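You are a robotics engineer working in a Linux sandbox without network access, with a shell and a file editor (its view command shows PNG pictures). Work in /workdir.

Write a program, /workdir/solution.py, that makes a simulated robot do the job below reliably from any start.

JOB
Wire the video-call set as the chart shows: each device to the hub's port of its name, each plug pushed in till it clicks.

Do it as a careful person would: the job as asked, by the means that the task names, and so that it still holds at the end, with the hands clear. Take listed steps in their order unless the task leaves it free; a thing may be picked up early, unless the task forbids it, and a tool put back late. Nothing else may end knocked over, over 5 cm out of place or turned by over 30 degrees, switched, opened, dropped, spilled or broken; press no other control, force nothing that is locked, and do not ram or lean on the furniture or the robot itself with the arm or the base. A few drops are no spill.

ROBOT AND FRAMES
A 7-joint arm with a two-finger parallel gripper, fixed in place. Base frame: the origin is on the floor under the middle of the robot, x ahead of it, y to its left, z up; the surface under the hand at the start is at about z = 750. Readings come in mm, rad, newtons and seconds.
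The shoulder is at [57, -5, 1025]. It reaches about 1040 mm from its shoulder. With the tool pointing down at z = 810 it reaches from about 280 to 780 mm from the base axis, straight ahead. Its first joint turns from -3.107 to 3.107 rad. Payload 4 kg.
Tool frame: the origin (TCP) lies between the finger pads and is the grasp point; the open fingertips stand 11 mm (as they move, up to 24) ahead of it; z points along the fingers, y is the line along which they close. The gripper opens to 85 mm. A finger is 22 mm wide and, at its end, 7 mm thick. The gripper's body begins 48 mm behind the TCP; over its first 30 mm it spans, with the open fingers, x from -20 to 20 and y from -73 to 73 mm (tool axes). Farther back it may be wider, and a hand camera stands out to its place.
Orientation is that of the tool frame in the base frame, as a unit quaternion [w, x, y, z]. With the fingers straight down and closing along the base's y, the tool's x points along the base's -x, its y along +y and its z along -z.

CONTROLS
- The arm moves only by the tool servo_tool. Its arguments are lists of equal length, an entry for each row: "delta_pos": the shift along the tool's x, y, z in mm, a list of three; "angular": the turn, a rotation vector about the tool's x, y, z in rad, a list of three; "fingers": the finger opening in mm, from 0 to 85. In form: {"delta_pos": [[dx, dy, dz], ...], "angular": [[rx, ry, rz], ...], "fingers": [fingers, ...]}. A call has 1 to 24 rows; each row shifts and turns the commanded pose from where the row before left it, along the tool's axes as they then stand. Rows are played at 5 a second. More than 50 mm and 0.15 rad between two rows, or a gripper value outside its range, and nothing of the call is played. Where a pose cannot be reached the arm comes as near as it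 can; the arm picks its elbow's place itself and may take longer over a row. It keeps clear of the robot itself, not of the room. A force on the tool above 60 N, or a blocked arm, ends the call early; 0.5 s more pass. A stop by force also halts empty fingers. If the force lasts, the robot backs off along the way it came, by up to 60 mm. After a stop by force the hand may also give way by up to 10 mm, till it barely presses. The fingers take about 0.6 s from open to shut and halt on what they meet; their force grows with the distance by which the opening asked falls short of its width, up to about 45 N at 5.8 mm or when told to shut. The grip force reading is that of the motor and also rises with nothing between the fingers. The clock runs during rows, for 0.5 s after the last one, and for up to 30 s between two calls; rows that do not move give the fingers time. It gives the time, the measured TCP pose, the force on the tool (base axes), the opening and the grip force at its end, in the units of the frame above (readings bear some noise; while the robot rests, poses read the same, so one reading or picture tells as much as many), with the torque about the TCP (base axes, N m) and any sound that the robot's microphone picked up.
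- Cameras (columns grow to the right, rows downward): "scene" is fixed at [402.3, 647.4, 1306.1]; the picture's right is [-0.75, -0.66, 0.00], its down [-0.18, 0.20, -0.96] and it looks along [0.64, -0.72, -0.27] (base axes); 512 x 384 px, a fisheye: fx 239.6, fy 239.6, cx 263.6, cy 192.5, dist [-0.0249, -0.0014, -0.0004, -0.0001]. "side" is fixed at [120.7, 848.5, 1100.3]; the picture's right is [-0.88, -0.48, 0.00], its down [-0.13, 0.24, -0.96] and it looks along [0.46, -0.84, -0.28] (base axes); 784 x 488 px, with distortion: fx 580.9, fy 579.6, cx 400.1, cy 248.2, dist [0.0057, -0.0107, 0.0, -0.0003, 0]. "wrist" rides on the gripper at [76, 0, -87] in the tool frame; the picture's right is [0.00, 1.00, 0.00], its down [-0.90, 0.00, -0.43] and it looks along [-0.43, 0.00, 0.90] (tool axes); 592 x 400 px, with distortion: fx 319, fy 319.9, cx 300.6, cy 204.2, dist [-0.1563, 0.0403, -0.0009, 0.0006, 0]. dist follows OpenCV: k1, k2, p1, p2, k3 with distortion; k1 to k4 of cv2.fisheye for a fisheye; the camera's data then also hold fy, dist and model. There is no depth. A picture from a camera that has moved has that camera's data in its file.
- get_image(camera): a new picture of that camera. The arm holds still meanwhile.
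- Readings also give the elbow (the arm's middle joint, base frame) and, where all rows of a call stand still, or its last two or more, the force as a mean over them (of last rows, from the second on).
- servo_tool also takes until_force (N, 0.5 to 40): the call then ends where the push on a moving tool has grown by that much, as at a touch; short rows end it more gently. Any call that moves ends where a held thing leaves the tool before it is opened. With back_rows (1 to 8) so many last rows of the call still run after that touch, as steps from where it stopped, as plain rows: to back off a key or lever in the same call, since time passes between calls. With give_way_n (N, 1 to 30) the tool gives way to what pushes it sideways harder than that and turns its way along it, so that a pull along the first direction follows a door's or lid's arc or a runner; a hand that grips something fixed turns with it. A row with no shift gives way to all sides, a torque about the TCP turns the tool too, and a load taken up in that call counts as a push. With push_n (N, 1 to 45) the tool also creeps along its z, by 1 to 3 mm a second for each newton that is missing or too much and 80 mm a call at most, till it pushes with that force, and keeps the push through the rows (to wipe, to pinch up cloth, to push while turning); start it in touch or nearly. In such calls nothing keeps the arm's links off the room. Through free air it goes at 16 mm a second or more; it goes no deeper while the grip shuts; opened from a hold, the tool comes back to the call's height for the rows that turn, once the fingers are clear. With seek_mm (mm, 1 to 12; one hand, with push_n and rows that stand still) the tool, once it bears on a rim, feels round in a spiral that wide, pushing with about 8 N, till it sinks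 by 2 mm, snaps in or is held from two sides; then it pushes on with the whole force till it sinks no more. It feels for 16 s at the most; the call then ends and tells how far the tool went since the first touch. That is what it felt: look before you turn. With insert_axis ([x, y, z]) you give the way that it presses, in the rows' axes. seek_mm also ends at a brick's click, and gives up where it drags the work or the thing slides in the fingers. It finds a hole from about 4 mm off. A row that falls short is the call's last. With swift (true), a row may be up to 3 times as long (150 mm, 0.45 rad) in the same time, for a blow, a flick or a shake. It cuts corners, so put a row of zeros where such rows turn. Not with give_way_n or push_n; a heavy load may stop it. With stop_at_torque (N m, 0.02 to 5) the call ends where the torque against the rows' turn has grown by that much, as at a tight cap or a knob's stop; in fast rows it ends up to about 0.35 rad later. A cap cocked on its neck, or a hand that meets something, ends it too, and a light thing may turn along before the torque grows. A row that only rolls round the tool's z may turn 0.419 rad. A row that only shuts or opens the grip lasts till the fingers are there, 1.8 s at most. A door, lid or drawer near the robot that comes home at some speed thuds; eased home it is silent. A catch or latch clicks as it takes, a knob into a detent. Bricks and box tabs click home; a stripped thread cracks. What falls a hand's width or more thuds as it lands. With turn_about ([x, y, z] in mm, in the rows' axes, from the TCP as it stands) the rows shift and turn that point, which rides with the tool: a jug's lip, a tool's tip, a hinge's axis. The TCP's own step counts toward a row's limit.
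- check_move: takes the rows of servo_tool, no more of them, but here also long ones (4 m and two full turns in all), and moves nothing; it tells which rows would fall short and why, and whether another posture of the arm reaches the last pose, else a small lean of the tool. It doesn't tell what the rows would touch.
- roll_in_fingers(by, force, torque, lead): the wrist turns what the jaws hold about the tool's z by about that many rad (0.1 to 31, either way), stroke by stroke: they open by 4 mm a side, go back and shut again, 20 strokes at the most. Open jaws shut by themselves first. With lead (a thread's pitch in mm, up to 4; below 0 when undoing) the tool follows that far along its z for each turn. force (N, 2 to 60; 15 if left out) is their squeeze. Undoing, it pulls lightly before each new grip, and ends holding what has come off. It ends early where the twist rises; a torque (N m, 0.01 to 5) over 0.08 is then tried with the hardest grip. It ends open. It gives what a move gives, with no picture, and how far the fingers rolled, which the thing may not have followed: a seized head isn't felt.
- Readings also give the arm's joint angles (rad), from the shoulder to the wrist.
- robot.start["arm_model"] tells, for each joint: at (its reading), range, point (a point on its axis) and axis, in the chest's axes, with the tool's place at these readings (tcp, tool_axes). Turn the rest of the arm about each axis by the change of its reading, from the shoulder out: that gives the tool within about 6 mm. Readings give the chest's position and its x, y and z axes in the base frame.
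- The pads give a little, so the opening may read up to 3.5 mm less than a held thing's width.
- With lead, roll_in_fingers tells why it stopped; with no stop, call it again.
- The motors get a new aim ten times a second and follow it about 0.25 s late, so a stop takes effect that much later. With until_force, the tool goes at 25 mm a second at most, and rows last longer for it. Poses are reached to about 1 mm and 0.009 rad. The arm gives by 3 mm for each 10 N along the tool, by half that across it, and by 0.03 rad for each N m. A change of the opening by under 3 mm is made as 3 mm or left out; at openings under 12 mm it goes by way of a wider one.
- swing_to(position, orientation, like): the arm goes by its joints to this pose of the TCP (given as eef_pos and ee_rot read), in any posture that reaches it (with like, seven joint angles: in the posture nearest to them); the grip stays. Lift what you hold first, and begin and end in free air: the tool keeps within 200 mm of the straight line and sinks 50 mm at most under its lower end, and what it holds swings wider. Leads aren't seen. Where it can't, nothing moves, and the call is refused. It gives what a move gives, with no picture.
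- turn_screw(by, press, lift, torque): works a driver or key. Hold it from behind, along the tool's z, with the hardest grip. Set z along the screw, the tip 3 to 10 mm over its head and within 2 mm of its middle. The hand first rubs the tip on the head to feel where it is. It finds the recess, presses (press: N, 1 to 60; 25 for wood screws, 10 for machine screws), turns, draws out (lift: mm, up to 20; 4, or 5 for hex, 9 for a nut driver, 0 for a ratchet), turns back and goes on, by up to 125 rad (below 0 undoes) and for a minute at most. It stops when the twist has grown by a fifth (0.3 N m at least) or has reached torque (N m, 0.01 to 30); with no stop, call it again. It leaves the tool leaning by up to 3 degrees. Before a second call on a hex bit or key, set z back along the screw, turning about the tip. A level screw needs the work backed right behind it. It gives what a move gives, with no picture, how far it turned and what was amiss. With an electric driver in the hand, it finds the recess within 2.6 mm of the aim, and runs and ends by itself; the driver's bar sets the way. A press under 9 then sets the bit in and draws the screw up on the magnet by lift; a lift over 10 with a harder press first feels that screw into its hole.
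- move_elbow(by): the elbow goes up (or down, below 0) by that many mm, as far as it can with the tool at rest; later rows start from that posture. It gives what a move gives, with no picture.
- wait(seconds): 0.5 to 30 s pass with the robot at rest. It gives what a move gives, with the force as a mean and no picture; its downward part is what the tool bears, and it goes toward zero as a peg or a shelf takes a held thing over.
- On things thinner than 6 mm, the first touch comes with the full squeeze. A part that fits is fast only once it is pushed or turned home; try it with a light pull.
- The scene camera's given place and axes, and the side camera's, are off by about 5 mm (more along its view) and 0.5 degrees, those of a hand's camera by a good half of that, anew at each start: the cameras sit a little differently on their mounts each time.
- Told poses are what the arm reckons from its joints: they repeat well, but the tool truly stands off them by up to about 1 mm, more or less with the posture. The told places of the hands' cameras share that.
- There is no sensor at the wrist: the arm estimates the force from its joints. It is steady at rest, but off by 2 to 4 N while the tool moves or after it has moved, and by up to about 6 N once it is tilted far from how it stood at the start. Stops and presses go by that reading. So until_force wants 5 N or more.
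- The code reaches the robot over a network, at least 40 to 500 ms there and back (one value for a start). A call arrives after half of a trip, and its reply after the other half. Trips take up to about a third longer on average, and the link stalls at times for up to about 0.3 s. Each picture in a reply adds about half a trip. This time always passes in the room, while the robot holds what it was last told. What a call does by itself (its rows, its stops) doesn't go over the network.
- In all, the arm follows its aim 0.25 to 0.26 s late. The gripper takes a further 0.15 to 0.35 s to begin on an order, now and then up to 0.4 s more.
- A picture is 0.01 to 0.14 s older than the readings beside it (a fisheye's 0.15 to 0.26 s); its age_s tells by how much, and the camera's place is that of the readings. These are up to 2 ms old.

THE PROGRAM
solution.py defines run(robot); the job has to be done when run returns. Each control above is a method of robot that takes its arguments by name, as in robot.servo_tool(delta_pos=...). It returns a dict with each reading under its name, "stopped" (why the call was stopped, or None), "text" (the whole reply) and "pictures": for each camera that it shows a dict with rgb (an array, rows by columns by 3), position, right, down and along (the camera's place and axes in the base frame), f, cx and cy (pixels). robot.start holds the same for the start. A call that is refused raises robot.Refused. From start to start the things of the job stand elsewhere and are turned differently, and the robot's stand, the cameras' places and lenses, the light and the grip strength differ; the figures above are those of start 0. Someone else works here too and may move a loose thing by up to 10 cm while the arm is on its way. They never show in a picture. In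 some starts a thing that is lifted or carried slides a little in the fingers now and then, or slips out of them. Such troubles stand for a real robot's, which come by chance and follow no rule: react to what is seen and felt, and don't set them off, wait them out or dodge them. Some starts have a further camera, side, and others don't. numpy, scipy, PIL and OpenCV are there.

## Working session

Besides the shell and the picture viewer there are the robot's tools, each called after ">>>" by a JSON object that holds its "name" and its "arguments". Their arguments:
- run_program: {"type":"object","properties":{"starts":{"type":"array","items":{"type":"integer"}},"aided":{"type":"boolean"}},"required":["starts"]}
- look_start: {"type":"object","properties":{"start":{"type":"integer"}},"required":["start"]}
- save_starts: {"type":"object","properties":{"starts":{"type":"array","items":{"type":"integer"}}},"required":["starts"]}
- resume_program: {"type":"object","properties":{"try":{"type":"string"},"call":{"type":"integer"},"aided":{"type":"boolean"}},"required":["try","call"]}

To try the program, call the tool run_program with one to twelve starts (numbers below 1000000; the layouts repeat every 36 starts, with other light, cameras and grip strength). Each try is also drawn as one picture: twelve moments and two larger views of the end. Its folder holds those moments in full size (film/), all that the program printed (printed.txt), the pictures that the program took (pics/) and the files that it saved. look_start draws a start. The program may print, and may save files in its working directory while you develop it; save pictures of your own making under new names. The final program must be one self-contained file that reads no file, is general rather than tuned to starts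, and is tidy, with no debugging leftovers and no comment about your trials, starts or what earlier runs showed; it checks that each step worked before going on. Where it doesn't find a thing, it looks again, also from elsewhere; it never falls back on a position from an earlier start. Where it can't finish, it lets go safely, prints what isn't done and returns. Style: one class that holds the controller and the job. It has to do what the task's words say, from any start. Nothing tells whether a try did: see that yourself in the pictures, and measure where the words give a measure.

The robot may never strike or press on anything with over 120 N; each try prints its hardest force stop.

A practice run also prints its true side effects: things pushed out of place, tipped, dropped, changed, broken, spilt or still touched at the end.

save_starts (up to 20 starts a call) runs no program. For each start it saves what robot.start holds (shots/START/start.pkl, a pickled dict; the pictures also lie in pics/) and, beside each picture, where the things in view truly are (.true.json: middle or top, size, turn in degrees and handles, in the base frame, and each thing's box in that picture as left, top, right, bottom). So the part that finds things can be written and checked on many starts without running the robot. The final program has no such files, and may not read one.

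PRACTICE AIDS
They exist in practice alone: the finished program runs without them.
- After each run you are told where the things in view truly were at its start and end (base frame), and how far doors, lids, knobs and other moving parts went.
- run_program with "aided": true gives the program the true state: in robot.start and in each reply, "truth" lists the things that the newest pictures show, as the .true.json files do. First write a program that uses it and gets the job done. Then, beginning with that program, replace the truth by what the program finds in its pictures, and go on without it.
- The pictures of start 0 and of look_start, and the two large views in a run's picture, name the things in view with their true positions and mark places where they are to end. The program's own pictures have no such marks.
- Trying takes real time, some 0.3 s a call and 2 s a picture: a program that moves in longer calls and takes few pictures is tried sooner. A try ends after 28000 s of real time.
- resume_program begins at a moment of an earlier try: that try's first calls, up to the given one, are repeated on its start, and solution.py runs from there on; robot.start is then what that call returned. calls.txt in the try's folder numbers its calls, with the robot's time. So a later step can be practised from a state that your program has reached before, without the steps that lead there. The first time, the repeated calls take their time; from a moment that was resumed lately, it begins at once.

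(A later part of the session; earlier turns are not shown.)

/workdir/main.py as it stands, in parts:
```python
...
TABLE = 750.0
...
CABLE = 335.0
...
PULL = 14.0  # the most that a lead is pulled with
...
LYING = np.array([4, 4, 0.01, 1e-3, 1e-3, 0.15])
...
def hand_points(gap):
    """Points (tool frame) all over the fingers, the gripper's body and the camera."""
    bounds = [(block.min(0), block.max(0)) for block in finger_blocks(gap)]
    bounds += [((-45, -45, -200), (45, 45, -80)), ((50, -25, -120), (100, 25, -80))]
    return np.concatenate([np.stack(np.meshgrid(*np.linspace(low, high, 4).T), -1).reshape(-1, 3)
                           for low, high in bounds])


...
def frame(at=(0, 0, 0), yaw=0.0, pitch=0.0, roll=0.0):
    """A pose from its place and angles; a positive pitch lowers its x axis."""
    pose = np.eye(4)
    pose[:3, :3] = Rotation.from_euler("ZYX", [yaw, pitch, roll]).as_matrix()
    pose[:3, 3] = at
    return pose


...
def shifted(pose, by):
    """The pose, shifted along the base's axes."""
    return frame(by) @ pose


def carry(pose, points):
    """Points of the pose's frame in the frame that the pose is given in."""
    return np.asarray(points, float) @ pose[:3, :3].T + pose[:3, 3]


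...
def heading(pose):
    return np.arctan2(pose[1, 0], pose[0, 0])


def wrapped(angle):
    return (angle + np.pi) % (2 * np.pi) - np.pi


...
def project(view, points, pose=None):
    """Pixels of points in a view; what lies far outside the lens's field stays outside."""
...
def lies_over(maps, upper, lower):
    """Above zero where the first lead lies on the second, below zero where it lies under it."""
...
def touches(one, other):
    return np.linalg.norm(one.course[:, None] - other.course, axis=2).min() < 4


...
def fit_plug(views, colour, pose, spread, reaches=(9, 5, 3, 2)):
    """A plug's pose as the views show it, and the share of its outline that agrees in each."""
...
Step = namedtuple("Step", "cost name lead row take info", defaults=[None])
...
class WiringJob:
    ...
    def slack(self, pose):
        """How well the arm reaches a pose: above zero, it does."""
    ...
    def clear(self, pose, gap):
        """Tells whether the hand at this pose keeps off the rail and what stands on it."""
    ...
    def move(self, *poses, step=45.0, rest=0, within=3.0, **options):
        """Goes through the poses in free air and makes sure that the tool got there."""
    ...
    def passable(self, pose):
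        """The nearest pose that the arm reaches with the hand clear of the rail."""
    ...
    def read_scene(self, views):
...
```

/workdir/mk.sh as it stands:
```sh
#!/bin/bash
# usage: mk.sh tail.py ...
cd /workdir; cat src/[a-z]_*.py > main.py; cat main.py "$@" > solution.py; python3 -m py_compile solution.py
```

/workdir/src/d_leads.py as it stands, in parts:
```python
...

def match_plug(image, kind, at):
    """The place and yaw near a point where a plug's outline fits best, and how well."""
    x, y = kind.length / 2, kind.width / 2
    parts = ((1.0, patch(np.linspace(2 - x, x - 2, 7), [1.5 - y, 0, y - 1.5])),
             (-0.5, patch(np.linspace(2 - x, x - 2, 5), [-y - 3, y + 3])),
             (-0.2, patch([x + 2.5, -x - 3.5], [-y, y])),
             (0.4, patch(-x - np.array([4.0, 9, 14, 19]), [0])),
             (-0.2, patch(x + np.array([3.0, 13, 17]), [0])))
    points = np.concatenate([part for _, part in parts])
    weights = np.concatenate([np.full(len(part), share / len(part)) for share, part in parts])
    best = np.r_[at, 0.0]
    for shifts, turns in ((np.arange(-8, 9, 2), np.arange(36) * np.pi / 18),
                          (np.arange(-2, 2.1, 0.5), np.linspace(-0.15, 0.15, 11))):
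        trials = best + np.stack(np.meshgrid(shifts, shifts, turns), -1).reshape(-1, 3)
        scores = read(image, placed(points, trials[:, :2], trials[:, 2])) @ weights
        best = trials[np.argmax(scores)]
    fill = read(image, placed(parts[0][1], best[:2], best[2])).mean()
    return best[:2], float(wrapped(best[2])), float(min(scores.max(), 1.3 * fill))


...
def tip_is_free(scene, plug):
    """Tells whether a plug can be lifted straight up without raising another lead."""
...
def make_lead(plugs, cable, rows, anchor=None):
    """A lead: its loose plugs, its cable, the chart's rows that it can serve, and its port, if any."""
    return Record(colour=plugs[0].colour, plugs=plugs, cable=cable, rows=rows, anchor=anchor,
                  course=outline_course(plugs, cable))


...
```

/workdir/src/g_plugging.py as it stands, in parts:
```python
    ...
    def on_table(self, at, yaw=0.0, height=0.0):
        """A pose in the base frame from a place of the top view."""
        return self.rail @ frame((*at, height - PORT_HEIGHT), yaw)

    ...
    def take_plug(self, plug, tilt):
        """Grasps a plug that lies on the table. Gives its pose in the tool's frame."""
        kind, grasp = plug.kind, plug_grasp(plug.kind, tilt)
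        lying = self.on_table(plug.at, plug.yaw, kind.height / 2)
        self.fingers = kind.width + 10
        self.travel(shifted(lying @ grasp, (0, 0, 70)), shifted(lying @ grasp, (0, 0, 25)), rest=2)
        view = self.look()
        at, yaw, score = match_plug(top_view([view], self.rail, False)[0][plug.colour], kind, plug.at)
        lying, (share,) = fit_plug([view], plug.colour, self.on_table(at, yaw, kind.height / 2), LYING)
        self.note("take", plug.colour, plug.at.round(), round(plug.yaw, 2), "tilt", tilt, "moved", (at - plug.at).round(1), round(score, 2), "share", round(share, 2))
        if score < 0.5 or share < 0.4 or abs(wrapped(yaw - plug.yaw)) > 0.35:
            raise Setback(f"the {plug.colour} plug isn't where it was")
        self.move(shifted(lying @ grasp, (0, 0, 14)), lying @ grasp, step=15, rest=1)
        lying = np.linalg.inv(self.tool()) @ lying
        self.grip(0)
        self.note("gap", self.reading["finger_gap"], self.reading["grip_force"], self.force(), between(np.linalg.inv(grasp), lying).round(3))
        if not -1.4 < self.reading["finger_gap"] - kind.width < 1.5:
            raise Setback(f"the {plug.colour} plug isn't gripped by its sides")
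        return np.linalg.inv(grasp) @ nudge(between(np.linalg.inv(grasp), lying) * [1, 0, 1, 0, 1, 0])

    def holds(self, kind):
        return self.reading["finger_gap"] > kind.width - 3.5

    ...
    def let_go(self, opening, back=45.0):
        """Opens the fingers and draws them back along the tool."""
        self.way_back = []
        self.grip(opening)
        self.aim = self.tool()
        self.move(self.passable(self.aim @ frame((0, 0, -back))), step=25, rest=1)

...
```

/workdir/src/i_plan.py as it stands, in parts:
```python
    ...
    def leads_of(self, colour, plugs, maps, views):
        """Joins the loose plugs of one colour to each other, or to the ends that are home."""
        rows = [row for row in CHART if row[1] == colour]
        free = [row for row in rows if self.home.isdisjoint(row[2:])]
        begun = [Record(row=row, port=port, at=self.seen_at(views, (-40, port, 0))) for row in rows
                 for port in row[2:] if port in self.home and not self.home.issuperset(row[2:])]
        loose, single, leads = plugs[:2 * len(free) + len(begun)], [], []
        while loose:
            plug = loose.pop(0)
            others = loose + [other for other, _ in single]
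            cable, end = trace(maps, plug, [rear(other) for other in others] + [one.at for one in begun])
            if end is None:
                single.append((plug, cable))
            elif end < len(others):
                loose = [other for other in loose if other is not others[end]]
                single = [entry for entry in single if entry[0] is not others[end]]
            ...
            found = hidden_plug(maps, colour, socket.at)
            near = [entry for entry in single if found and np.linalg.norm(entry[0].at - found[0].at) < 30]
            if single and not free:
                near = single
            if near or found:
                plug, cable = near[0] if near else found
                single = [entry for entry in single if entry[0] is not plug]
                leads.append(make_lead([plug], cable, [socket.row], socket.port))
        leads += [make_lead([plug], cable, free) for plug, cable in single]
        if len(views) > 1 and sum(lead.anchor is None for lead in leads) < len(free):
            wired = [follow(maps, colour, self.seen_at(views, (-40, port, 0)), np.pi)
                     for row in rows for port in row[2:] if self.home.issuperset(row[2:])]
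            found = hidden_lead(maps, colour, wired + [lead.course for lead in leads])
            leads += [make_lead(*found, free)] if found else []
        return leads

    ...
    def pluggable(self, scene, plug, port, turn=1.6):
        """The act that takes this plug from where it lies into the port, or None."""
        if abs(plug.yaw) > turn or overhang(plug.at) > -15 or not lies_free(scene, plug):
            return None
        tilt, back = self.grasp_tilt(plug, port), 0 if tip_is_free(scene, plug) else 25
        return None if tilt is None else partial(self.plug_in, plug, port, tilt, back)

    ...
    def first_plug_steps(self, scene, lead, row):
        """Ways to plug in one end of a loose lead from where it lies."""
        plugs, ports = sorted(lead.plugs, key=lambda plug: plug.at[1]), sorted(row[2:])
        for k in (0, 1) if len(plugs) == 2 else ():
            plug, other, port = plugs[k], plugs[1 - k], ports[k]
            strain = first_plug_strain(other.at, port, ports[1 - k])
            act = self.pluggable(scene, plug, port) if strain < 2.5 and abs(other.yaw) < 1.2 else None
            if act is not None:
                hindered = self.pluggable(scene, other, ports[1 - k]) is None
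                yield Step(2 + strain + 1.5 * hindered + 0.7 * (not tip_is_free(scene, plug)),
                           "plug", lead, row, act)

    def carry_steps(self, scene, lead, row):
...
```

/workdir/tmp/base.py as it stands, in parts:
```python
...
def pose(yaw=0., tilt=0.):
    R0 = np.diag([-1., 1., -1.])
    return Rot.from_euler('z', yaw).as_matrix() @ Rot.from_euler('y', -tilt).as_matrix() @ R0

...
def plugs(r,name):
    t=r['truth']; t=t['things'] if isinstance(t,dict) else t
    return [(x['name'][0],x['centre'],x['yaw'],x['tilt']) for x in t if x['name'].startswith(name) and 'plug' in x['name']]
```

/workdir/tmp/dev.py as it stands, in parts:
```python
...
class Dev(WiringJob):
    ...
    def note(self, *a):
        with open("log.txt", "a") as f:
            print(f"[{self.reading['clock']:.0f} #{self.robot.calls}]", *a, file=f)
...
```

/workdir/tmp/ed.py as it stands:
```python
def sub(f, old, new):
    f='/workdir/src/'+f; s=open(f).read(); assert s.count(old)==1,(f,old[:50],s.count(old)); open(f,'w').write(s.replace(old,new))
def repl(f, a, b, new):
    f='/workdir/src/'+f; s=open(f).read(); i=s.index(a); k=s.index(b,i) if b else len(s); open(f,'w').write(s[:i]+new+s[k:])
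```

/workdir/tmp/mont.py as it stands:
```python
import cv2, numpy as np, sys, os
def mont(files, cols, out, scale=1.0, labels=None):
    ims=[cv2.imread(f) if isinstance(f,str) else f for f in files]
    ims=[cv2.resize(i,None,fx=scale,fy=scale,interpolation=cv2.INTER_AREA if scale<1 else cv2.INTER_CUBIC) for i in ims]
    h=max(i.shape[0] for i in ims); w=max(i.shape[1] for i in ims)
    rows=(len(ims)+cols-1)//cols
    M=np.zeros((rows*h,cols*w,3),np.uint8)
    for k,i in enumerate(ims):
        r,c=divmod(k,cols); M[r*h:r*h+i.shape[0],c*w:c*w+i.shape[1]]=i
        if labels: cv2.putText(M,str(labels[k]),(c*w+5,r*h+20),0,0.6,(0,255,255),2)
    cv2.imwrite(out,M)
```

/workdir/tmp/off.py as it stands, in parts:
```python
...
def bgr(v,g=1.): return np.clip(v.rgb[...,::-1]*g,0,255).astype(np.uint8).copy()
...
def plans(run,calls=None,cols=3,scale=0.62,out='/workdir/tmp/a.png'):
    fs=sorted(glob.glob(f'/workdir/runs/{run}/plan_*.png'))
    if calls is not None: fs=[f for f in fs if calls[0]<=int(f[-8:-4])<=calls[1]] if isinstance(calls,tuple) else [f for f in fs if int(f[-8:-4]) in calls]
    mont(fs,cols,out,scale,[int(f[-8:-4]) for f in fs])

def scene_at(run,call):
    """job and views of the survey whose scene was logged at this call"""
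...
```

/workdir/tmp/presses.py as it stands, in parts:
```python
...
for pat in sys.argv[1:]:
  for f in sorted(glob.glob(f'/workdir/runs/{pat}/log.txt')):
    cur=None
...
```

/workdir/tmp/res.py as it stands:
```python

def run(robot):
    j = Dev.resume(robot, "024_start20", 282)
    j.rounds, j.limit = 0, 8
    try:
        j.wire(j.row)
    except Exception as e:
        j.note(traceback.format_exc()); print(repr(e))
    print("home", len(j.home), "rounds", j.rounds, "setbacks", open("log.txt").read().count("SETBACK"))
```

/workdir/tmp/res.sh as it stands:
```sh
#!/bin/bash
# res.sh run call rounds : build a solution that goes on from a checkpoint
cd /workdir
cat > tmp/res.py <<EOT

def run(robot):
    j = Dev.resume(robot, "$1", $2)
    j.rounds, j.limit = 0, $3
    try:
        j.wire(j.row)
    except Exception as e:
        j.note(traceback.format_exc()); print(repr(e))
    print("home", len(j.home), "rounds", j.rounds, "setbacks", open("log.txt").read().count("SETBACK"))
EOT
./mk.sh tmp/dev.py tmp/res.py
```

View /workdir/tmp/a.png

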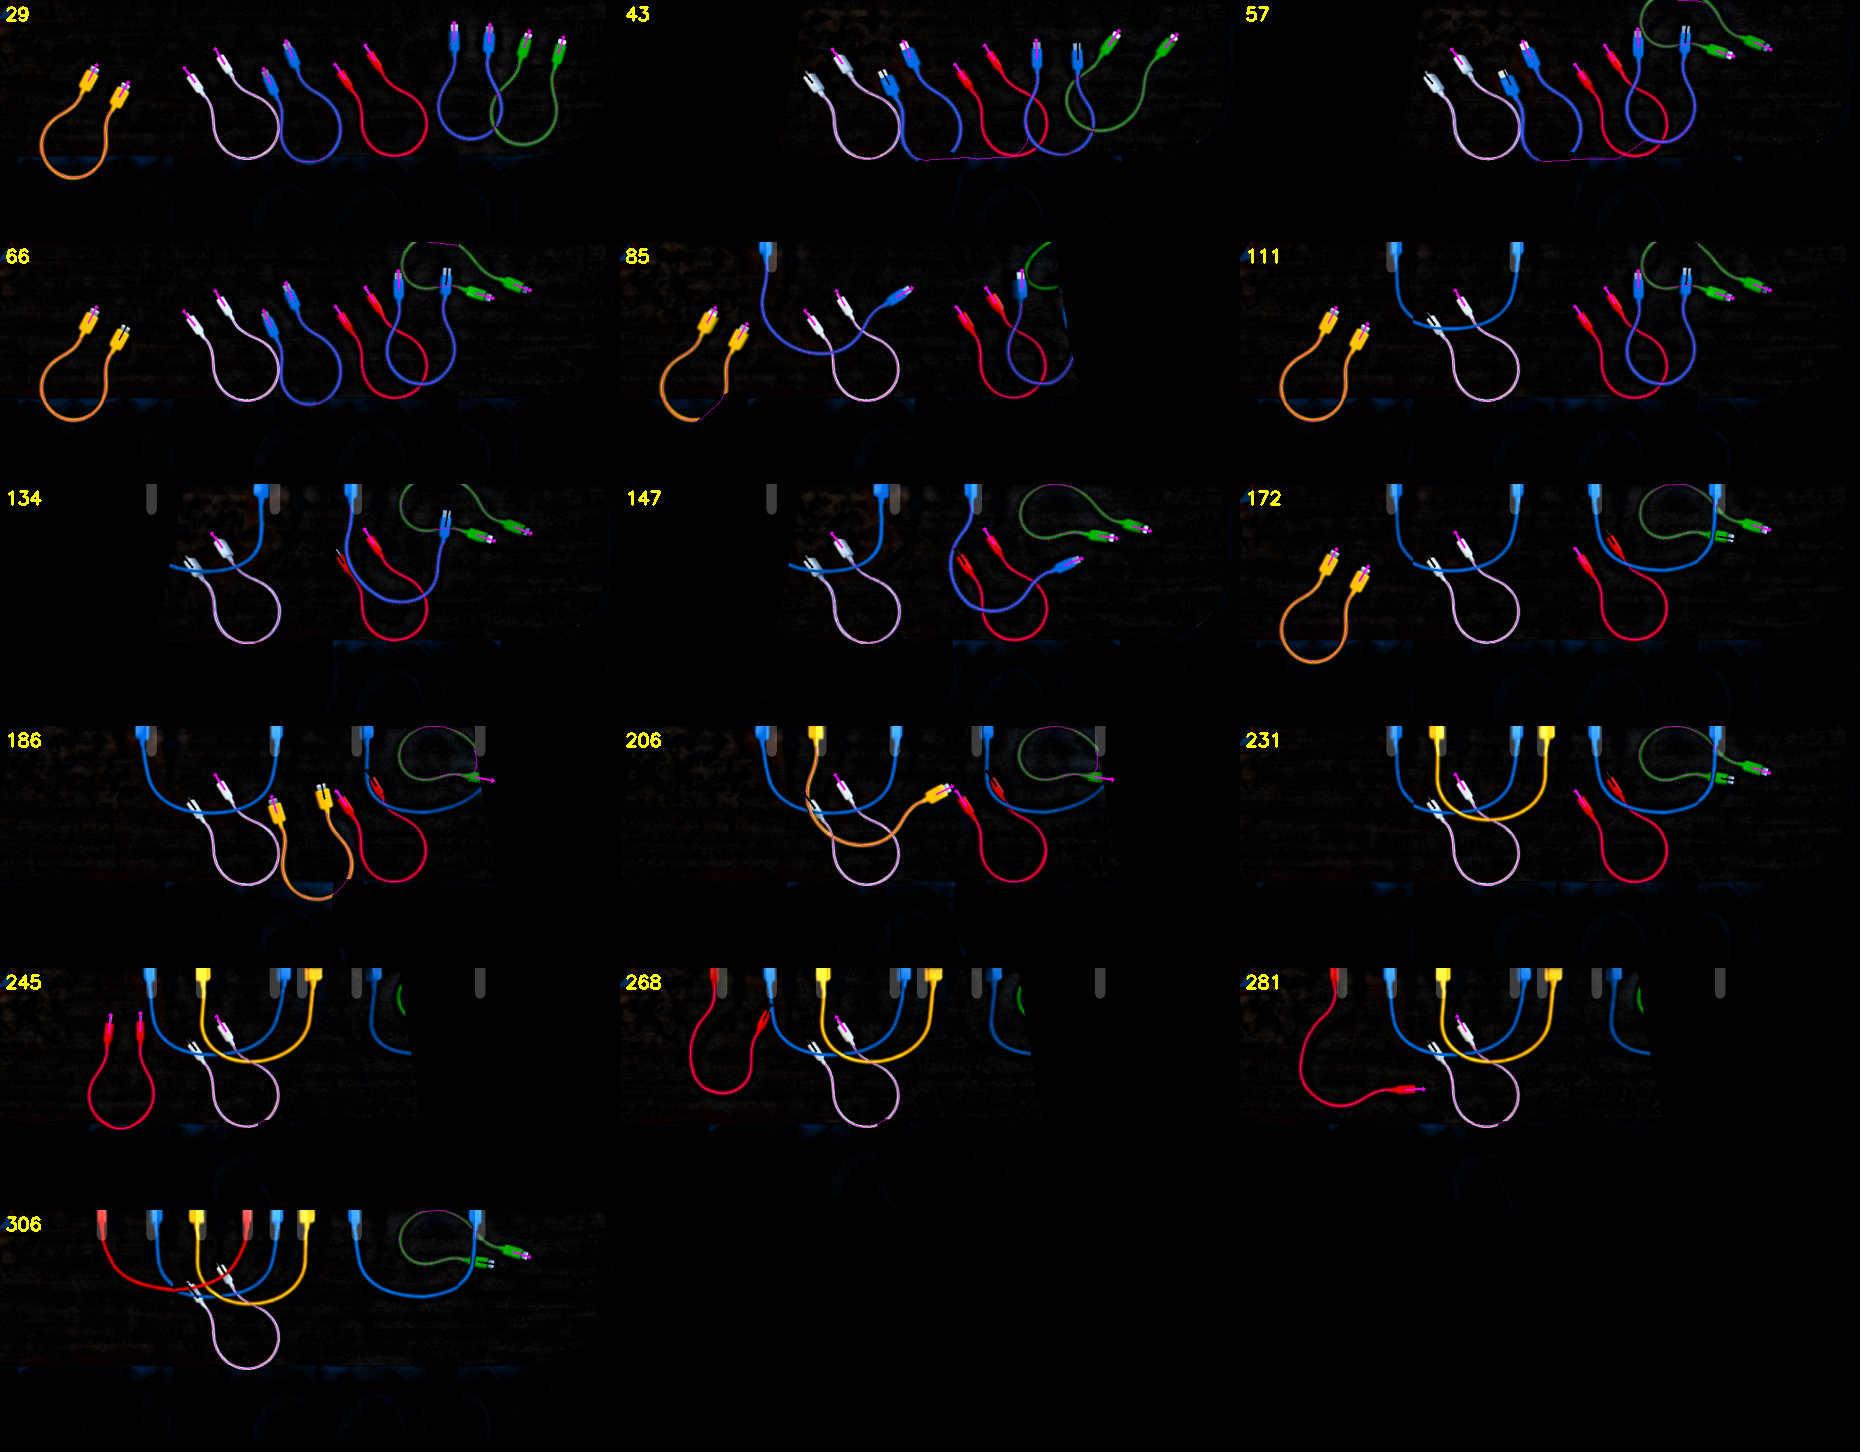

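```bash
cd /workdir/tmp && cat > t.py <<'E'
from off import *
run='028_start28'
ims=[]
for call in (29,43):
    j,views=scene_at(run,call)
    sc=j.read_scene(views)
    for a in sc.leads:
        for b in sc.leads:
            if a is not b and touches(a,b): print(call,a.colour,b.colour,round(lies_over(sc.maps,a,b),2))
    v=min(views,key=lambda v:abs(carry(np.linalg.inv(j.rail),v.pose[:3,3])[1]+260))
    p=project(v,carry(j.rail,(-170,-260,-33))).astype(int)
    x0,y0=max(p[0]-90,0),max(p[1]-90,0)
    ims.append(cv2.resize(bgr(v,1.5)[y0:y0+170,x0:x0+180],(900,850),interpolation=cv2.INTER_CUBIC))
cv2.imwrite('a.png',np.hstack(ims))
E
python3 t.py | cut -c1-200; grep -E "steps" ../runs/028_start28/log.txt | head -5 | cut -c1-400; sed -i 's#/workdir/runs/{pat}#/workdir/runs/{pat}#; s/(.0\.3.,.1.)/("0","1.1")/g' presses.py; python3 presses.py '028_*' | tail -40
```

```text
scene [('red', [([-128.0, -47.0], 0.6, 1.2), ([-98.0, -94.0], 0.6, 1.2)], 67, ['SPEAKER'], None), ('blue', [([-68.0, -279.0], -0.1, 1.3), ([-66.0, -224.0], 0.0, 1.1)], 68, ['MIC 1', 'MIC 2'], None), (
29 blue green 0.17
29 green blue -0.17
scene [('red', [([-128.0, -46.0], 0.6, 1.2), ([-98.0, -94.0], 0.6, 1.2)], 68, ['SPEAKER'], None), ('blue', [([-94.0, -163.0], 0.0, 1.3), ([-96.0, -228.0], 0.0, 1.3)], 68, ['MIC 1', 'MIC 2'], None), ('
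43 red blue -0.97
43 red blue 0.3
43 blue red 0.97
43 blue blue -0.01
43 blue green 0.18
43 blue red -0.3
43 blue blue 0.01
43 green blue -0.18
[46 #29] steps [(3.1, 'carry', 'blue', 'MIC 2'), (4.2, 'carry', 'blue', 'MIC 1'), (4.5, 'carry', 'green', 'PANEL'), (4.9, 'plug', 'blue', 'MIC 1'), (5.0, 'carry', 'blue', 'MIC 1'), (5.3, 'carry', 'red', 'SPEAKER'), (6.0, 'plug', 'blue', 'MIC 2')] (-2.5, array([-107.5, -202.5]), 0.0, False)
[92 #43] steps [(4.1, 'carry', 'blue', 'MIC 2'), (9.4, 'plug', 'blue', 'MIC 2'), (18.9, 'carry', 'blue', 'MIC 2'), (19.6, 'carry', 'blue', 'MIC 2')] (2.5, array([ -85. , -172.5]), 0.0, False)
[135 #57] steps [(9.4, 'plug', 'blue', 'MIC 2'), (9.7, 'carry', 'blue', 'MIC 2'), (19.9, 'carry', 'blue', 'MIC 2'), (21.7, 'carry', 'blue', 'MIC 2')] None
[150 #66] steps [(4.9, 'plug', 'blue', 'MIC 1'), (5.4, 'plug', 'blue', 'MIC 2'), (6.1, 'carry', 'blue', 'MIC 1'), (7.0, 'carry', 'yellow', 'CAMERA'), (8.1, 'carry', 'blue', 'MIC 1'), (8.9, 'carry', 'blue', 'MIC 2'), (10.3, 'tug', 'blue', None)] None
[183 #85] steps [(0.0, 'plug', 'blue', 'MIC 1'), (1.5, 'tug', 'blue', 'MIC 1'), (4.0, 'plug', 'blue', 'MIC 1'), (8.3, 'drag', 'blue', None)] None
28_start26 #38] blue ('0', '1.1') [0.4, -0.5, 0.9]  probe
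28_start26 #41] blue ('-0.4', '2.8') [5.4, 1.5, 1.3] 6.5/6 7.2/10 8.8/15 10.6/19 13.1/22 snap
28_start27 #72] blue ('0', '1.1') [0.8, -0.0, 0.5] 0.7/13 0.8/20 probe
28_start27 #79] blue ('-0.4', '2.8') [0.6, -0.7, 2.0] 0.7/10 0.7/17 probe
28_start27 #85] blue ('-0.4', '-0.8') [1.2, -0.2, -1.5] 1.0/12 1.0/18 probe
28_start27 #91] blue ('1.3', '1.1') [0.9, 1.3, 0.8] 1.0/12 0.9/17 probe
28_start27 #97] blue ('-1.4', '1.1') [0.9, -0.7, 0.2] 0.7/10 0.7/17 probe
28_start27 #103] blue ('0', '5') [0.8, 0.5, 4.5] 0.8/9 0.8/15 0.8/22 probe
28_start27 #111] blue ('0', '-3') [5.0, 1.3, -5.0] 8.0/12 9.1/18 10.2/22 11.6/26 13.7/24 snap
28_start27 #424] red ('0', '1.1') [0.6, -0.5, 0.2]  probe
28_start27 #427] red ('-0.4', '2.8') [0.3, 0.3, 2.1]  probe
28_start27 #430] red ('-0.4', '-0.8') [5.2, 1.1, -0.9] 7.9/9 7.9/16 13.6/12 snap
28_start28 #660] green ('0', '1.1') [4.4, 0.2, 1.3] 4.5/11 4.7/16 5.3/23 6.8/28 7.0/34 9.1/36 seat3.3
28_start30 #80] blue ('0', '1.1') [1.3, 0.1, 0.9] 1.3/12 1.3/18 probe
28_start30 #86] blue ('-0.4', '2.8') [1.3, 0.0, 2.3] 1.3/10 1.2/15 1.3/21 probe
28_start30 #93] blue ('-0.4', '-0.8') [1.6, 0.4, -1.2] 1.6/12 1.5/17 probe
28_start30 #99] blue ('1.3', '1.1') [1.4, 1.7, 0.4] 1.4/10 1.4/16 probe
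28_start30 #106] blue ('-1.4', '1.1') [4.5, -1.9, -0.2] 8.4/8 9.5/14 14.2/12 snap
28_start30 #264] yellow ('0', '1.1') [1.0, 0.6, 0.3] 0.9/10 0.9/16 probe
28_start30 #270] yellow ('-0.4', '2.8') [3.0, -1.4, 0.9] 3.1/10 4.7/13 6.0/18 9.7/19 snap
28_start30 #417] blue ('0', '1.1') [1.1, 0.9, 0.2] 1.1/10 1.2/16 1.2/22 probe
28_start30 #424] blue ('-0.4', '2.8') [1.3, 0.6, 2.1] 1.3/11 1.2/17 probe
28_start30 #432] blue ('-0.4', '-0.8') [1.3, 0.5, -1.9] 1.3/9 1.3/16 1.4/21 probe
28_start30 #439] blue ('1.3', '1.1') [1.3, 1.6, 0.7] 1.2/12 1.2/19 probe
28_start30 #447] blue ('-1.4', '1.1') [4.8, -1.6, 0.8] 7.6/6 8.8/11 10.2/14 14.1/15 snap
28_start32 #207] blue ('0', '1.1') [2.4, 0.1, 1.9] 3.4/5 6.1/8 6.1/14 6.1/21 6.1/26 probe
28_start32 #218] blue ('-0.4', '2.8') [3.7, 0.3, 1.8] 3.8/8 5.9/13 6.0/18 6.2/25 6.2/30 probe
28_start32 #227] blue ('-0.4', '-0.8') [0.6, 1.3, -0.3]  probe
28_start32 #231] blue ('1.3', '1.1') [4.1, 0.6, 0.9] 6.1/8 6.1/14 6.1/20 7.3/24 11.5/24 12.3/27 snap
red 24 first [4.3 4.6 5.8 7.4] @14:[7.9 8.8 9.2 9.6 9.7] @19:[ 9.3 10.  10.1 10.3 10.9] maxF [ 9. 17. 23. 33.]
blue 48 first [0.6 3.1 5.  6.6] @14:[6.1 6.6 7.7 7.8 7.8] @19:[6.1 7.6 8.  8.6 9.1] maxF [12. 15. 24. 29.]
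yellow 24 first [0.8 1.7 3.  4.6] @14:[1.8 4.  4.1 4.6 4.6] @19:[4.7 4.9 5.6 6. ] maxF [12. 13. 24. 31.]
green 23 first [1.6 1.7 3.  5.7] @14:[3.6 3.9 3.9 4.7 4.8] @19:[5.7 5.8 6.8] maxF [ 9. 14. 20. 22.]
white 24 first [1.4 2.6 3.4 5.4] @14:[3.8 4.4 4.4 5.  5. ] @19:[5.7 6.3] maxF [10. 16. 19. 22.]
---
red final y,z,Fy,Fz [ 0.31  0.34 -1.4  -0.04] [0.86 0.42 1.36 1.02] first hit [5.71 0.34 0.49] [0.87 0.76 0.53] miss [-0.5  0.2] 1
blue final y,z,Fy,Fz [ 0.13  0.44 -0.59  0.47] [0.89 0.84 1.55 1.18] first hit [4.83 0.03 0.8 ] [1.34 0.64 0.39] miss [0.04 0.69] 7
yellow final y,z,Fy,Fz [-0.02  0.67 -0.88 -0.06] [0.77 0.49 1.46 1.16] first hit [3.03 0.08 0.92] [1.07 0.63 0.31] miss [0.65 0.55] 2
green final y,z,Fy,Fz [0.   0.73 0.16 0.83] [0.83 0.28 0.99 1.36] first hit [ 3.31 -0.1   1.07] [1.32 0.65 0.34] miss None 0
white final y,z,Fy,Fz [0.   0.65 0.19 0.69] [0.81 0.35 1.46 0.82] first hit [3.56 0.08 0.88] [1.03 0.74 0.4 ] miss None 0
```

View /workdir/tmp/a.png

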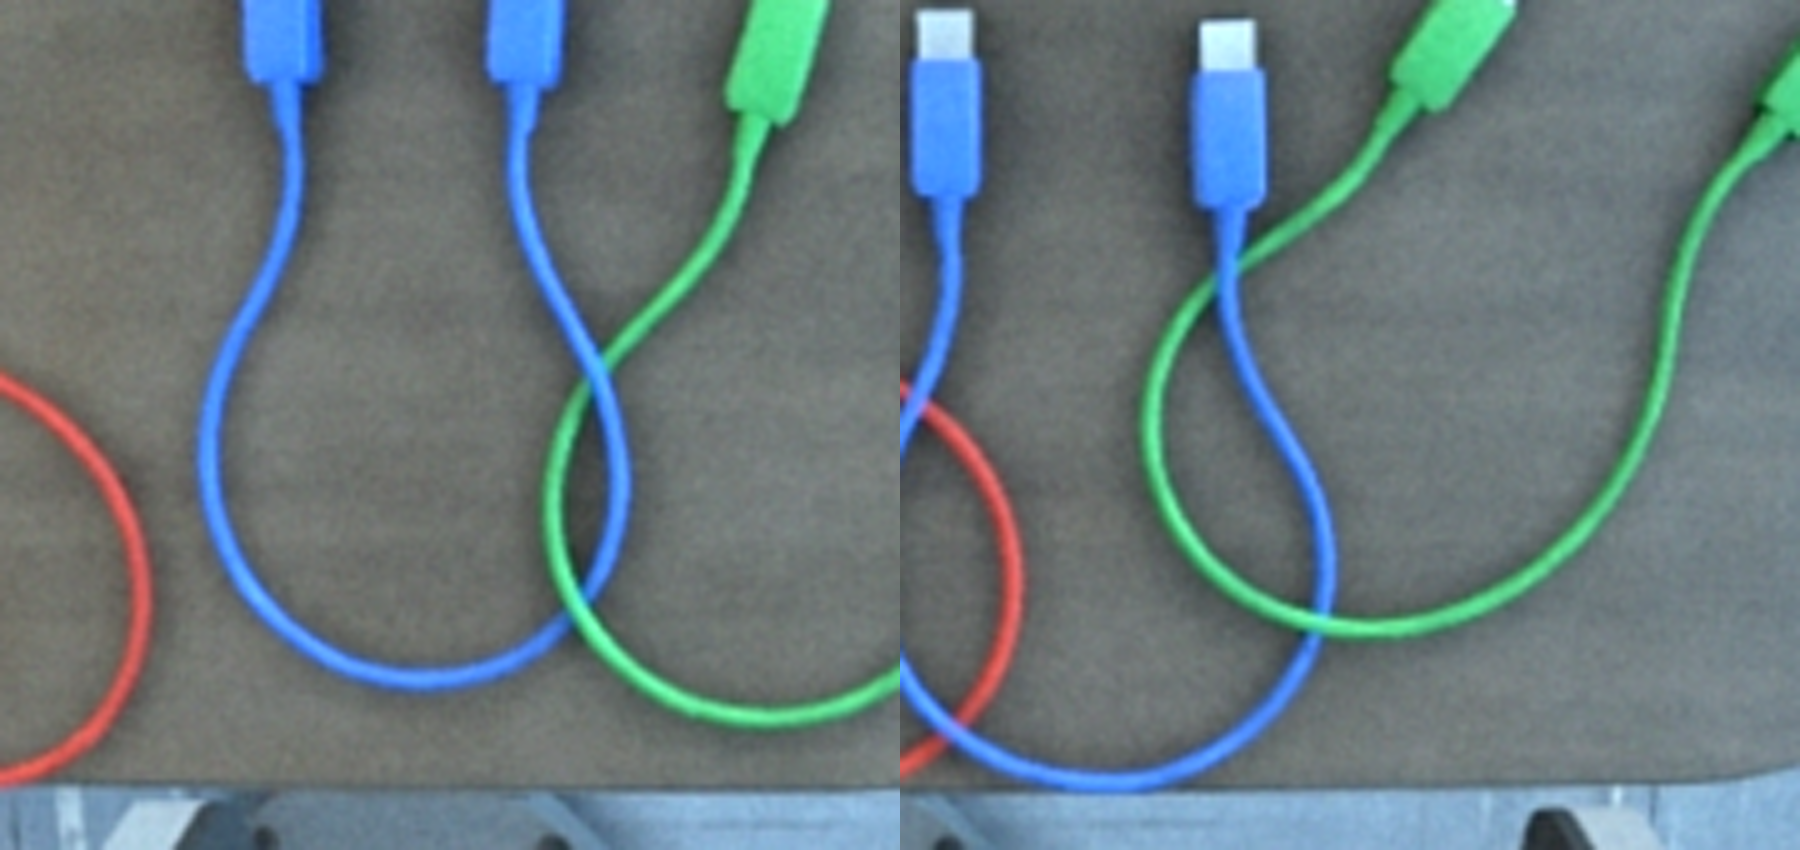

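```bash
cd /workdir/tmp && cp -r ../src src_028 && cat > e.py <<'E'
from ed import *
# on-edge outlines
sub('d_leads.py','''def match_plug(image, kind, at):
    """The place and yaw near a point where a plug's outline fits best, and how well."""
    x, y = kind.length / 2, kind.width / 2
''','''def match_plug(image, kind, at):
    """The place and yaw near a point where a plug fits best, flat or on its edge, and how well."""
    matches = [match_outline(image, kind.length / 2, kind.width / 2, at)]
    if kind.width > kind.height + 4:
        at, yaw, score = match_outline(image, kind.length / 2, kind.height / 2, at)
        matches.append((at, yaw, 0.75 * score))
    return max(matches, key=lambda match: match[2])


def match_outline(image, x, y, at):
    """The best match near a point for a body of this half length and half width, with a cable."""
''')
sub('g_plugging.py','''        lying, (share,) = fit_plug([view], plug.colour, self.on_table(at, yaw, kind.height / 2), LYING)
''','''        flat, on_edge = frame((0, 0, kind.height / 2)), frame((0, 0, kind.width / 2), roll=np.pi / 2)
        fits = [(*fit_plug([view], plug.colour, self.on_table(at, yaw) @ way, LYING), way)
                for way in (flat, on_edge)]
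        seen, (share,), way = fits[fits[1][1][0] > fits[0][1][0] + 0.15]
        lying = seen @ np.linalg.inv(way) @ flat
        self.note("fits", round(fits[0][1][0], 2), round(fits[1][1][0], 2))
''')
sub('g_plugging.py','''        if not -1.4 < self.reading["finger_gap"] - kind.width < 1.5:
            raise''','''        if not -1.4 < self.reading["finger_gap"] - kind.width < 1.5:
            if abs(self.reading["finger_gap"] - kind.height) < 1.4:
                self.lay_flat(kind, lying @ np.linalg.inv(flat) @ frame((0, 0, kind.width / 2)))
            raise''')
sub('g_plugging.py','''    def holds(self, kind):''','''    def lay_flat(self, kind, held):
        """Rolls a plug that was gripped on its edge to one side, or next time the other, and lets go."""
        plug, gap = self.aim @ held, kind.height + 10
        plug = plug @ frame(yaw=-wrapped(heading(plug) - heading(self.rail)) / 2)
        self.tried["roll"] += 1
        for roll in (-1) ** self.tried["roll"] * np.array([1.1, 0.95, 0.8, -1.1, -0.95, -0.8]):
            rolled = plug @ frame(roll=roll) @ np.linalg.inv(held)
            lift = (0, 0, TABLE + 5 - carry(rolled, hand_points(gap))[:, 2].min())
            rolled = shifted(rolled, lift)
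            if self.slack(rolled) > 4 and self.clear(rolled, gap) and rolled[:3, 2] @ self.rail[:3, 0] > -0.2:
                self.note("roll", roll, lift)
                self.way_back = [shifted(self.aim, lift), shifted(self.aim, (0, 0, 2))]
                self.move(self.way_back[0], rolled, step=20, rest=1, until_force=PULL)
                self.let_go(gap)
                self.move(self.passable(shifted(self.aim, (0, 0, 60))))
                return

    def holds(self, kind):''')
sub('i_plan.py','''        leads += [make_lead([plug], cable, free) for plug, cable in single]
''','''        if len(single) == 2 and len(leads) == unfinished - 1 and sum(lead.anchor is None for lead in leads) < len(free):
            (one, first), (other, second), half = *single, int(CABLE / 10)
            leads.append(make_lead([one, other], np.concatenate([first[:half], second[:half][::-1]]), free))
        else:
            leads += [make_lead([plug], cable, free) for plug, cable in single]
''')
sub('i_plan.py','''        loose, single, leads = plugs[:2 * len(free) + len(begun)], [], []
''','''        unfinished = len(free) + len(begun)
        loose, single, leads = plugs[:unfinished + len(free)], [], []
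''')
sub('i_plan.py','''            act = self.pluggable(scene, plug, port) if strain < 2.5 and abs(other.yaw) < 1.2 else None
            if act is not None:
                hindered = self.pluggable(scene, other, ports[1 - k]) is None
                yield Step(2 + strain + 1.5 * hindered + 0.7 * (not tip_is_free(scene, plug)),
                           "plug", lead, row, act)
''','''            act = self.pluggable(scene, plug, port) if strain < 8 else None
            if act is not None:
                hindered = self.pluggable(scene, other, ports[1 - k]) is None
                awkward = strain > 2.5 or abs(other.yaw) > 1.2
                yield Step(2 + strain + 3.5 * awkward + 1.5 * hindered + 0.7 * (not tip_is_free(scene, plug)),
                           "plug", lead, row, act)
''')
E
python3 e.py && ls ../runs/028_start28/ck_* | sed 's/.*ck_//' | sort -n | tr '\n' ' '; grep -E "gap" ../runs/028_start28/log.txt | tail -3; ./res.sh 028_start28 691 6
```

```text
0.pkl 19.pkl 39.pkl 53.pkl 58.pkl 82.pkl 102.pkl 131.pkl 144.pkl 163.pkl 182.pkl 203.pkl 222.pkl 241.pkl 265.pkl 278.pkl 297.pkl 316.pkl 323.pkl 341.pkl 361.pkl 379.pkl 398.pkl 403.pkl 419.pkl 434.pkl 453.pkl 458.pkl 476.pkl 495.pkl 508.pkl 523.pkl 537.pkl 549.pkl 564.pkl 584.pkl 603.pkl 622.pkl 647.pkl 672.pkl 690.pkl 701.pkl 716.pkl 734.pkl 748.pkl [1224 #654] gap 16.0 39.1 [2.51 0.63 1.32] [-0.799  0.608 -0.262  0.006  0.003  0.001]
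[1297 #698] gap 9.9 39.5 [2.01 0.46 1.08] [ 0.622  0.719  0.818  0.004 -0.006  0.005]
[1320 #713] gap 9.9 38.2 [ 1.05 -0.33  0.54] [ 0.186 -0.681 -0.328 -0.001 -0.006 -0.001]
```

```bash
cd /workdir/tmp && ./res.sh 028_start28 690 7
```

```text
(no output)
```

>>> {"name": "resume_program", "arguments": {"try": "028_start28", "call": 690}}

```text
start 28: the program ran to its end; ended at 1295 s after 6 calls; force stops 0; side effects: none; picture: runs/029_start28/film.png
truly, at the start (base frame, mm): red lead middle [516.0, -75.0, 753.0]; red plug middle [585.0, 3.0, 756.0], turned -57.0 degrees; red plug middle [615.0, -45.0, 756.0], turned -57.0 degrees; blue lead middle [510.0, 60.0, 753.0]; blue plug middle [576.0, 123.0, 756.0], turned -65.0 degrees; blue plug middle [620.0, 89.0, 756.0], turned -66.0 degrees; yellow lead middle [482.0, 438.0, 752.0]; yellow plug middle [581.0, 416.0, 755.0], turned -118.0 degrees; yellow plug middle [554.0, 367.0, 755.0], turned -118.0 degrees; green lead middle [535.0, -288.0, 754.0]; green plug middle [634.0, -287.0, 755.0], turned -107.0 degrees; green plug middle [624.0, -342.0, 755.0], turned -105.0 degrees; blue lead middle [545.0, -199.0, 753.0]; blue plug middle [646.0, -173.0, 756.0], turned -89.0 degrees; blue plug middle [644.0, -230.0, 757.0], turned -94.0 degrees; white lead middle [511.0, 165.0, 753.0]
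truly, at the end (base frame, mm): red lead middle [614.0, 278.0, 772.0]; red plug middle [699.0, 395.0, 786.0], turned -90.0 degrees; red plug middle [699.0, 160.0, 786.0], turned -91.0 degrees; blue lead middle [609.0, 216.0, 766.0]; blue plug middle [699.0, 315.0, 786.0], turned -89.0 degrees; blue plug middle [698.0, 116.0, 786.0], turned -91.0 degrees; yellow lead middle [605.0, 154.0, 767.0]; yellow plug middle [697.0, 235.0, 786.0], turned -90.0 degrees; yellow plug middle [696.0, 72.0, 786.0], turned -91.0 degrees; green lead middle [593.0, -9.0, 774.0]; green plug middle [635.0, -106.0, 766.0], turned 53.0 degrees; green plug middle [696.0, 28.0, 786.0], turned 90.0 degrees; blue lead middle [609.0, -116.0, 766.0]; blue plug middle [698.0, -17.0, 786.0], turned -88.0 degrees; blue plug middle [698.0, -215.0, 786.0], turned -91.0 degrees; white lead middle [615.0, -178.0, 771.0]
TypeError('list indices must be integers or slices, not numpy.bool')
home 11 rounds 1 setbacks 0
```

```bash
cd /workdir/tmp && python3 - <<'E'
from ed import *
sub('g_plugging.py','fits[fits[1][1][0] > fits[0][1][0] + 0.15]','fits[int(fits[1][1][0] > fits[0][1][0] + 0.15)]')
E
./res.sh 028_start28 690 7
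```

```text
(no output)
```

>>> {"name": "resume_program", "arguments": {"try": "028_start28", "call": 690}}

```text
start 28: the program ran to its end; ended at 1454 s after 87 calls; force stops 1, the hardest at 60 N; side effects: none; picture: runs/030_start28/film.png
truly, at the start (base frame, mm): red lead middle [516.0, -75.0, 753.0]; red plug middle [585.0, 3.0, 756.0], turned -57.0 degrees; red plug middle [615.0, -45.0, 756.0], turned -57.0 degrees; blue lead middle [510.0, 60.0, 753.0]; blue plug middle [576.0, 123.0, 756.0], turned -65.0 degrees; blue plug middle [620.0, 89.0, 756.0], turned -66.0 degrees; yellow lead middle [482.0, 438.0, 752.0]; yellow plug middle [581.0, 416.0, 755.0], turned -118.0 degrees; yellow plug middle [554.0, 367.0, 755.0], turned -118.0 degrees; green lead middle [535.0, -288.0, 754.0]; green plug middle [634.0, -287.0, 755.0], turned -107.0 degrees; green plug middle [624.0, -342.0, 755.0], turned -105.0 degrees; blue lead middle [545.0, -199.0, 753.0]; blue plug middle [646.0, -173.0, 756.0], turned -89.0 degrees; blue plug middle [644.0, -230.0, 757.0], turned -94.0 degrees; white lead middle [511.0, 165.0, 753.0]
truly, at the end (base frame, mm): red lead middle [614.0, 278.0, 772.0]; red plug middle [699.0, 395.0, 786.0], turned -90.0 degrees; red plug middle [699.0, 160.0, 786.0], turned -91.0 degrees; blue lead middle [609.0, 216.0, 766.0]; blue plug middle [699.0, 315.0, 786.0], turned -89.0 degrees; blue plug middle [698.0, 116.0, 786.0], turned -91.0 degrees; yellow lead middle [605.0, 154.0, 767.0]; yellow plug middle [697.0, 235.0, 786.0], turned -90.0 degrees; yellow plug middle [696.0, 72.0, 786.0], turned -91.0 degrees; green lead middle [567.0, 45.0, 760.0]; green plug middle [616.0, 17.0, 758.0],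 turned -169.0 degrees; green plug middle [668.0, 58.0, 756.0], turned -65.0 degrees; blue lead middle [609.0, -116.0, 765.0]; blue plug middle [698.0, -17.0, 786.0], turned -88.0 degrees; blue plug middle [698.0, -215.0, 786.0], turned -91.0 degrees; white lead middle [614.0, -176.0, 769.0]
RuntimeError('too many rounds')
home 11 rounds 8 setbacks 3
```

```bash
cd /workdir/tmp && cut -c1-260 ../runs/030_start28/log.txt | grep -v joints | head -70; python3 -c "
from off import *
plans('030_start28',None,3,0.62)
"; ls ../runs/030_start28/pics | head -40
```

```text
[1282 #690] checkpoint [-345.0, -265.0, -110.0, -66.0, -22.0, 22.0, 66.0, 110.0, 185.0, 265.0, 345.0]
[1289 #694] unwound [-0.871  0.443 -1.066  1.634  0.466  1.063 -0.284] [-0.229, 0.29, -0.131, 1.637, 0.042, 1.216, 0.086]
[1289 #694] scene [('green', [([-76.0, -156.0], -1.6, 0.7)], 66, ['PANEL'], -22.0)]
[1289 #694] steps [(1.5, 'plug', 'green', 'PANEL'), (3.1, 'tug', 'green', 'PANEL'), (6.1, 'plug', 'green', 'PANEL'), (8.1, 'drag', 'green', None)] None
[1294 #696] fits 0.49 0.58
[1294 #696] take green [ -76. -156.] -1.63 tilt 0.42 moved [-1.5  0.5] 1.04 share 0.49
[1297 #698] gap 9.9 39.2 [-0.74  1.58  0.4 ] [ 0.087 -0.434  0.384  0.002 -0.003 -0.002]
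[1297 #698] roll 1.1 (0, 0, 39.412106407349825)
[1305 #702] SETBACK the green plug isn't gripped by its sides
[1317 #705] unwound [-0.998  0.559 -0.225  2.25   1.361 -0.922 -1.698] [-0.358, 0.33, -0.037, 1.578, 0.012, 1.232, 0.319]
[1317 #705] checkpoint [-345.0, -265.0, -110.0, -66.0, -22.0, 22.0, 66.0, 110.0, 185.0, 265.0, 345.0]
[1326 #713] scene [('green', [([-68.0, -154.0], -1.2, 1.0)], 66, ['PANEL'], -22.0)]
[1326 #713] steps [(2.9, 'tug', 'green', 'PANEL'), (8.0, 'drag', 'green', None)] (7, array([ -70., -190.]), -1.1)
[1332 #715] pinch green [-104. -114.] shift [ 0.1 -2. ] 0.4
[1336 #718] pinched 0.3 37.5 [-0.75 -0.18  2.51]
[1344 #720] carried 0.3 [1.49 1.74 0.17]
[1349 #723] checkpoint [-345.0, -265.0, -110.0, -66.0, -22.0, 22.0, 66.0, 110.0, 185.0, 265.0, 345.0]
[1353 #726] scene [('green', [([-148.0, -173.0], -2.1, 0.8)], 66, ['PANEL'], -22.0)]
[1353 #726] steps [(4.5, 'tug', 'green', 'PANEL'), (8.1, 'drag', 'green', None)] (11, array([-200., -180.]), -1.1)
[1356 #728] pinch green [-149. -111.] shift [-0.6 -1.9] 0.81
[1361 #731] pinched 2.9 36.8 [-0.12 -2.01  4.55]
[1368 #733] carried 2.9 [ 1.1  -1.    0.09]
[1373 #736] checkpoint [-345.0, -265.0, -110.0, -66.0, -22.0, 22.0, 66.0, 110.0, 185.0, 265.0, 345.0]
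[1377 #739] scene [('green', [([-252.0, -42.0], -2.3, 0.0)], 42, ['PANEL'], -22.0)]
[1377 #739] steps [(7.2, 'tug', 'green', 'PANEL'), (8.6, 'drag', 'green', None)] (3, array([-160.,  -50.]), -0.8)
[1380 #741] pinch green [-217.  -23.] shift [ 2.5 -6.6] 0.92
[1385 #744] pinched 1.9 38.9 [0.73 1.75 3.99]
[1392 #746] carried 1.9 [-0.64 -0.69 -0.46]
[1396 #749] checkpoint [-345.0, -265.0, -110.0, -66.0, -22.0, 22.0, 66.0, 110.0, 185.0, 265.0, 345.0]
[1399 #750]    STOP 'stopped in row 4: the force on the tool passed its limit at 60 N (the readings are from after the stop); the commanded pose is now the measured one' eef_pos: [556.4, 25.9, 932.6] / contact_force: [6.2, -0.9, -6.3] / finger_gap: 18.4 / grip
[1405 #751] unwound [-0.363  0.606 -0.681  1.55   0.44   1.08   1.881] [0.026, 0.281, -0.04, 1.644, 0.009, 1.216, -0.068]
[1407 #753] scene [('green', [([-168.0, -54.0], -2.8, 1.0)], 36, ['PANEL'], -22.0)]
[1407 #753] steps [(8.8, 'tug', 'green', 'PANEL'), (9.0, 'drag', 'green', None)] (3, array([-130.,  -20.]), -0.8)
[1407 #753] SETBACK there is no good way to go on from this view
[1410 #754] checkpoint [-345.0, -265.0, -110.0, -66.0, -22.0, 22.0, 66.0, 110.0, 185.0, 265.0, 345.0]
[1419 #762] scene [('green', [([-167.0, -52.0], -2.9, 1.0)], 28, ['PANEL'], -22.0)]
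[1419 #762] steps [(11.7, 'tug', 'green', 'PANEL')] (3, array([-90., -30.]), -0.8)
[1425 #764] pinch green [-129.  -41.] shift [ 0.5 -1.4] 0.66
[1430 #767] pinched 2.4 39.1 [ 0.53 -0.57  2.72]
[1437 #769] carried 2.9 [ 0.83 -1.68  0.9 ]
[1441 #772] checkpoint [-345.0, -265.0, -110.0, -66.0, -22.0, 22.0, 66.0, 110.0, 185.0, 265.0, 345.0]
[1449 #774] unwound [-0.291  0.712 -0.733  1.285  0.471  1.311  1.915] [0.087, 0.286, -0.042, 1.639, 0.016, 1.216, -0.131]
[1451 #776] scene [('green', [([-43.0, 10.0], 0.4, 0.9)], 73, ['PANEL'], -22.0)]
[1451 #776] steps [(8.0, 'drag', 'green', None), (9.5, 'tug', 'green', 'PANEL')] (2, array([-175.,    0.]))
[1451 #776] SETBACK there is no good way to go on from this view
[1454 #777] checkpoint [-345.0, -265.0, -110.0, -66.0, -22.0, 22.0, 66.0, 110.0, 185.0, 265.0, 345.0]
[1454 #777] Traceback (most recent call last):
  File "solution.py", line 1598, in run
    j.wire(j.row)
    ~~~~~~^^^^^^^
  File "solution.py", line 1513, in wire
    self.checkpoint(row)
    ~~~~~~~~~~~~~~~^^^^^
  File "solution.py", line 1555, in checkpoint
    raise RuntimeError("too many rounds")
RuntimeError: too many rounds

749_wrist.json
749_wrist.png
752_wrist.json
752_wrist.png
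763_wrist.json
763_wrist.png
765_wrist.json
765_wrist.png
767_wrist.json
767_wrist.png
769_wrist.json
769_wrist.png
771_wrist.json
771_wrist.png
783_wrist.json
783_wrist.png
785_wrist.json
785_wrist.png
796_wrist.json
796_wrist.png
798_wrist.json
798_wrist.png
810_wrist.json
810_wrist.png
813_wrist.json
813_wrist.png
815_wrist.json
815_wrist.png
817_wrist.json
817_wrist.png
819_wrist.json
819_wrist.png
822_wrist.json
822_wrist.png
834_wrist.json
834_wrist.png
```

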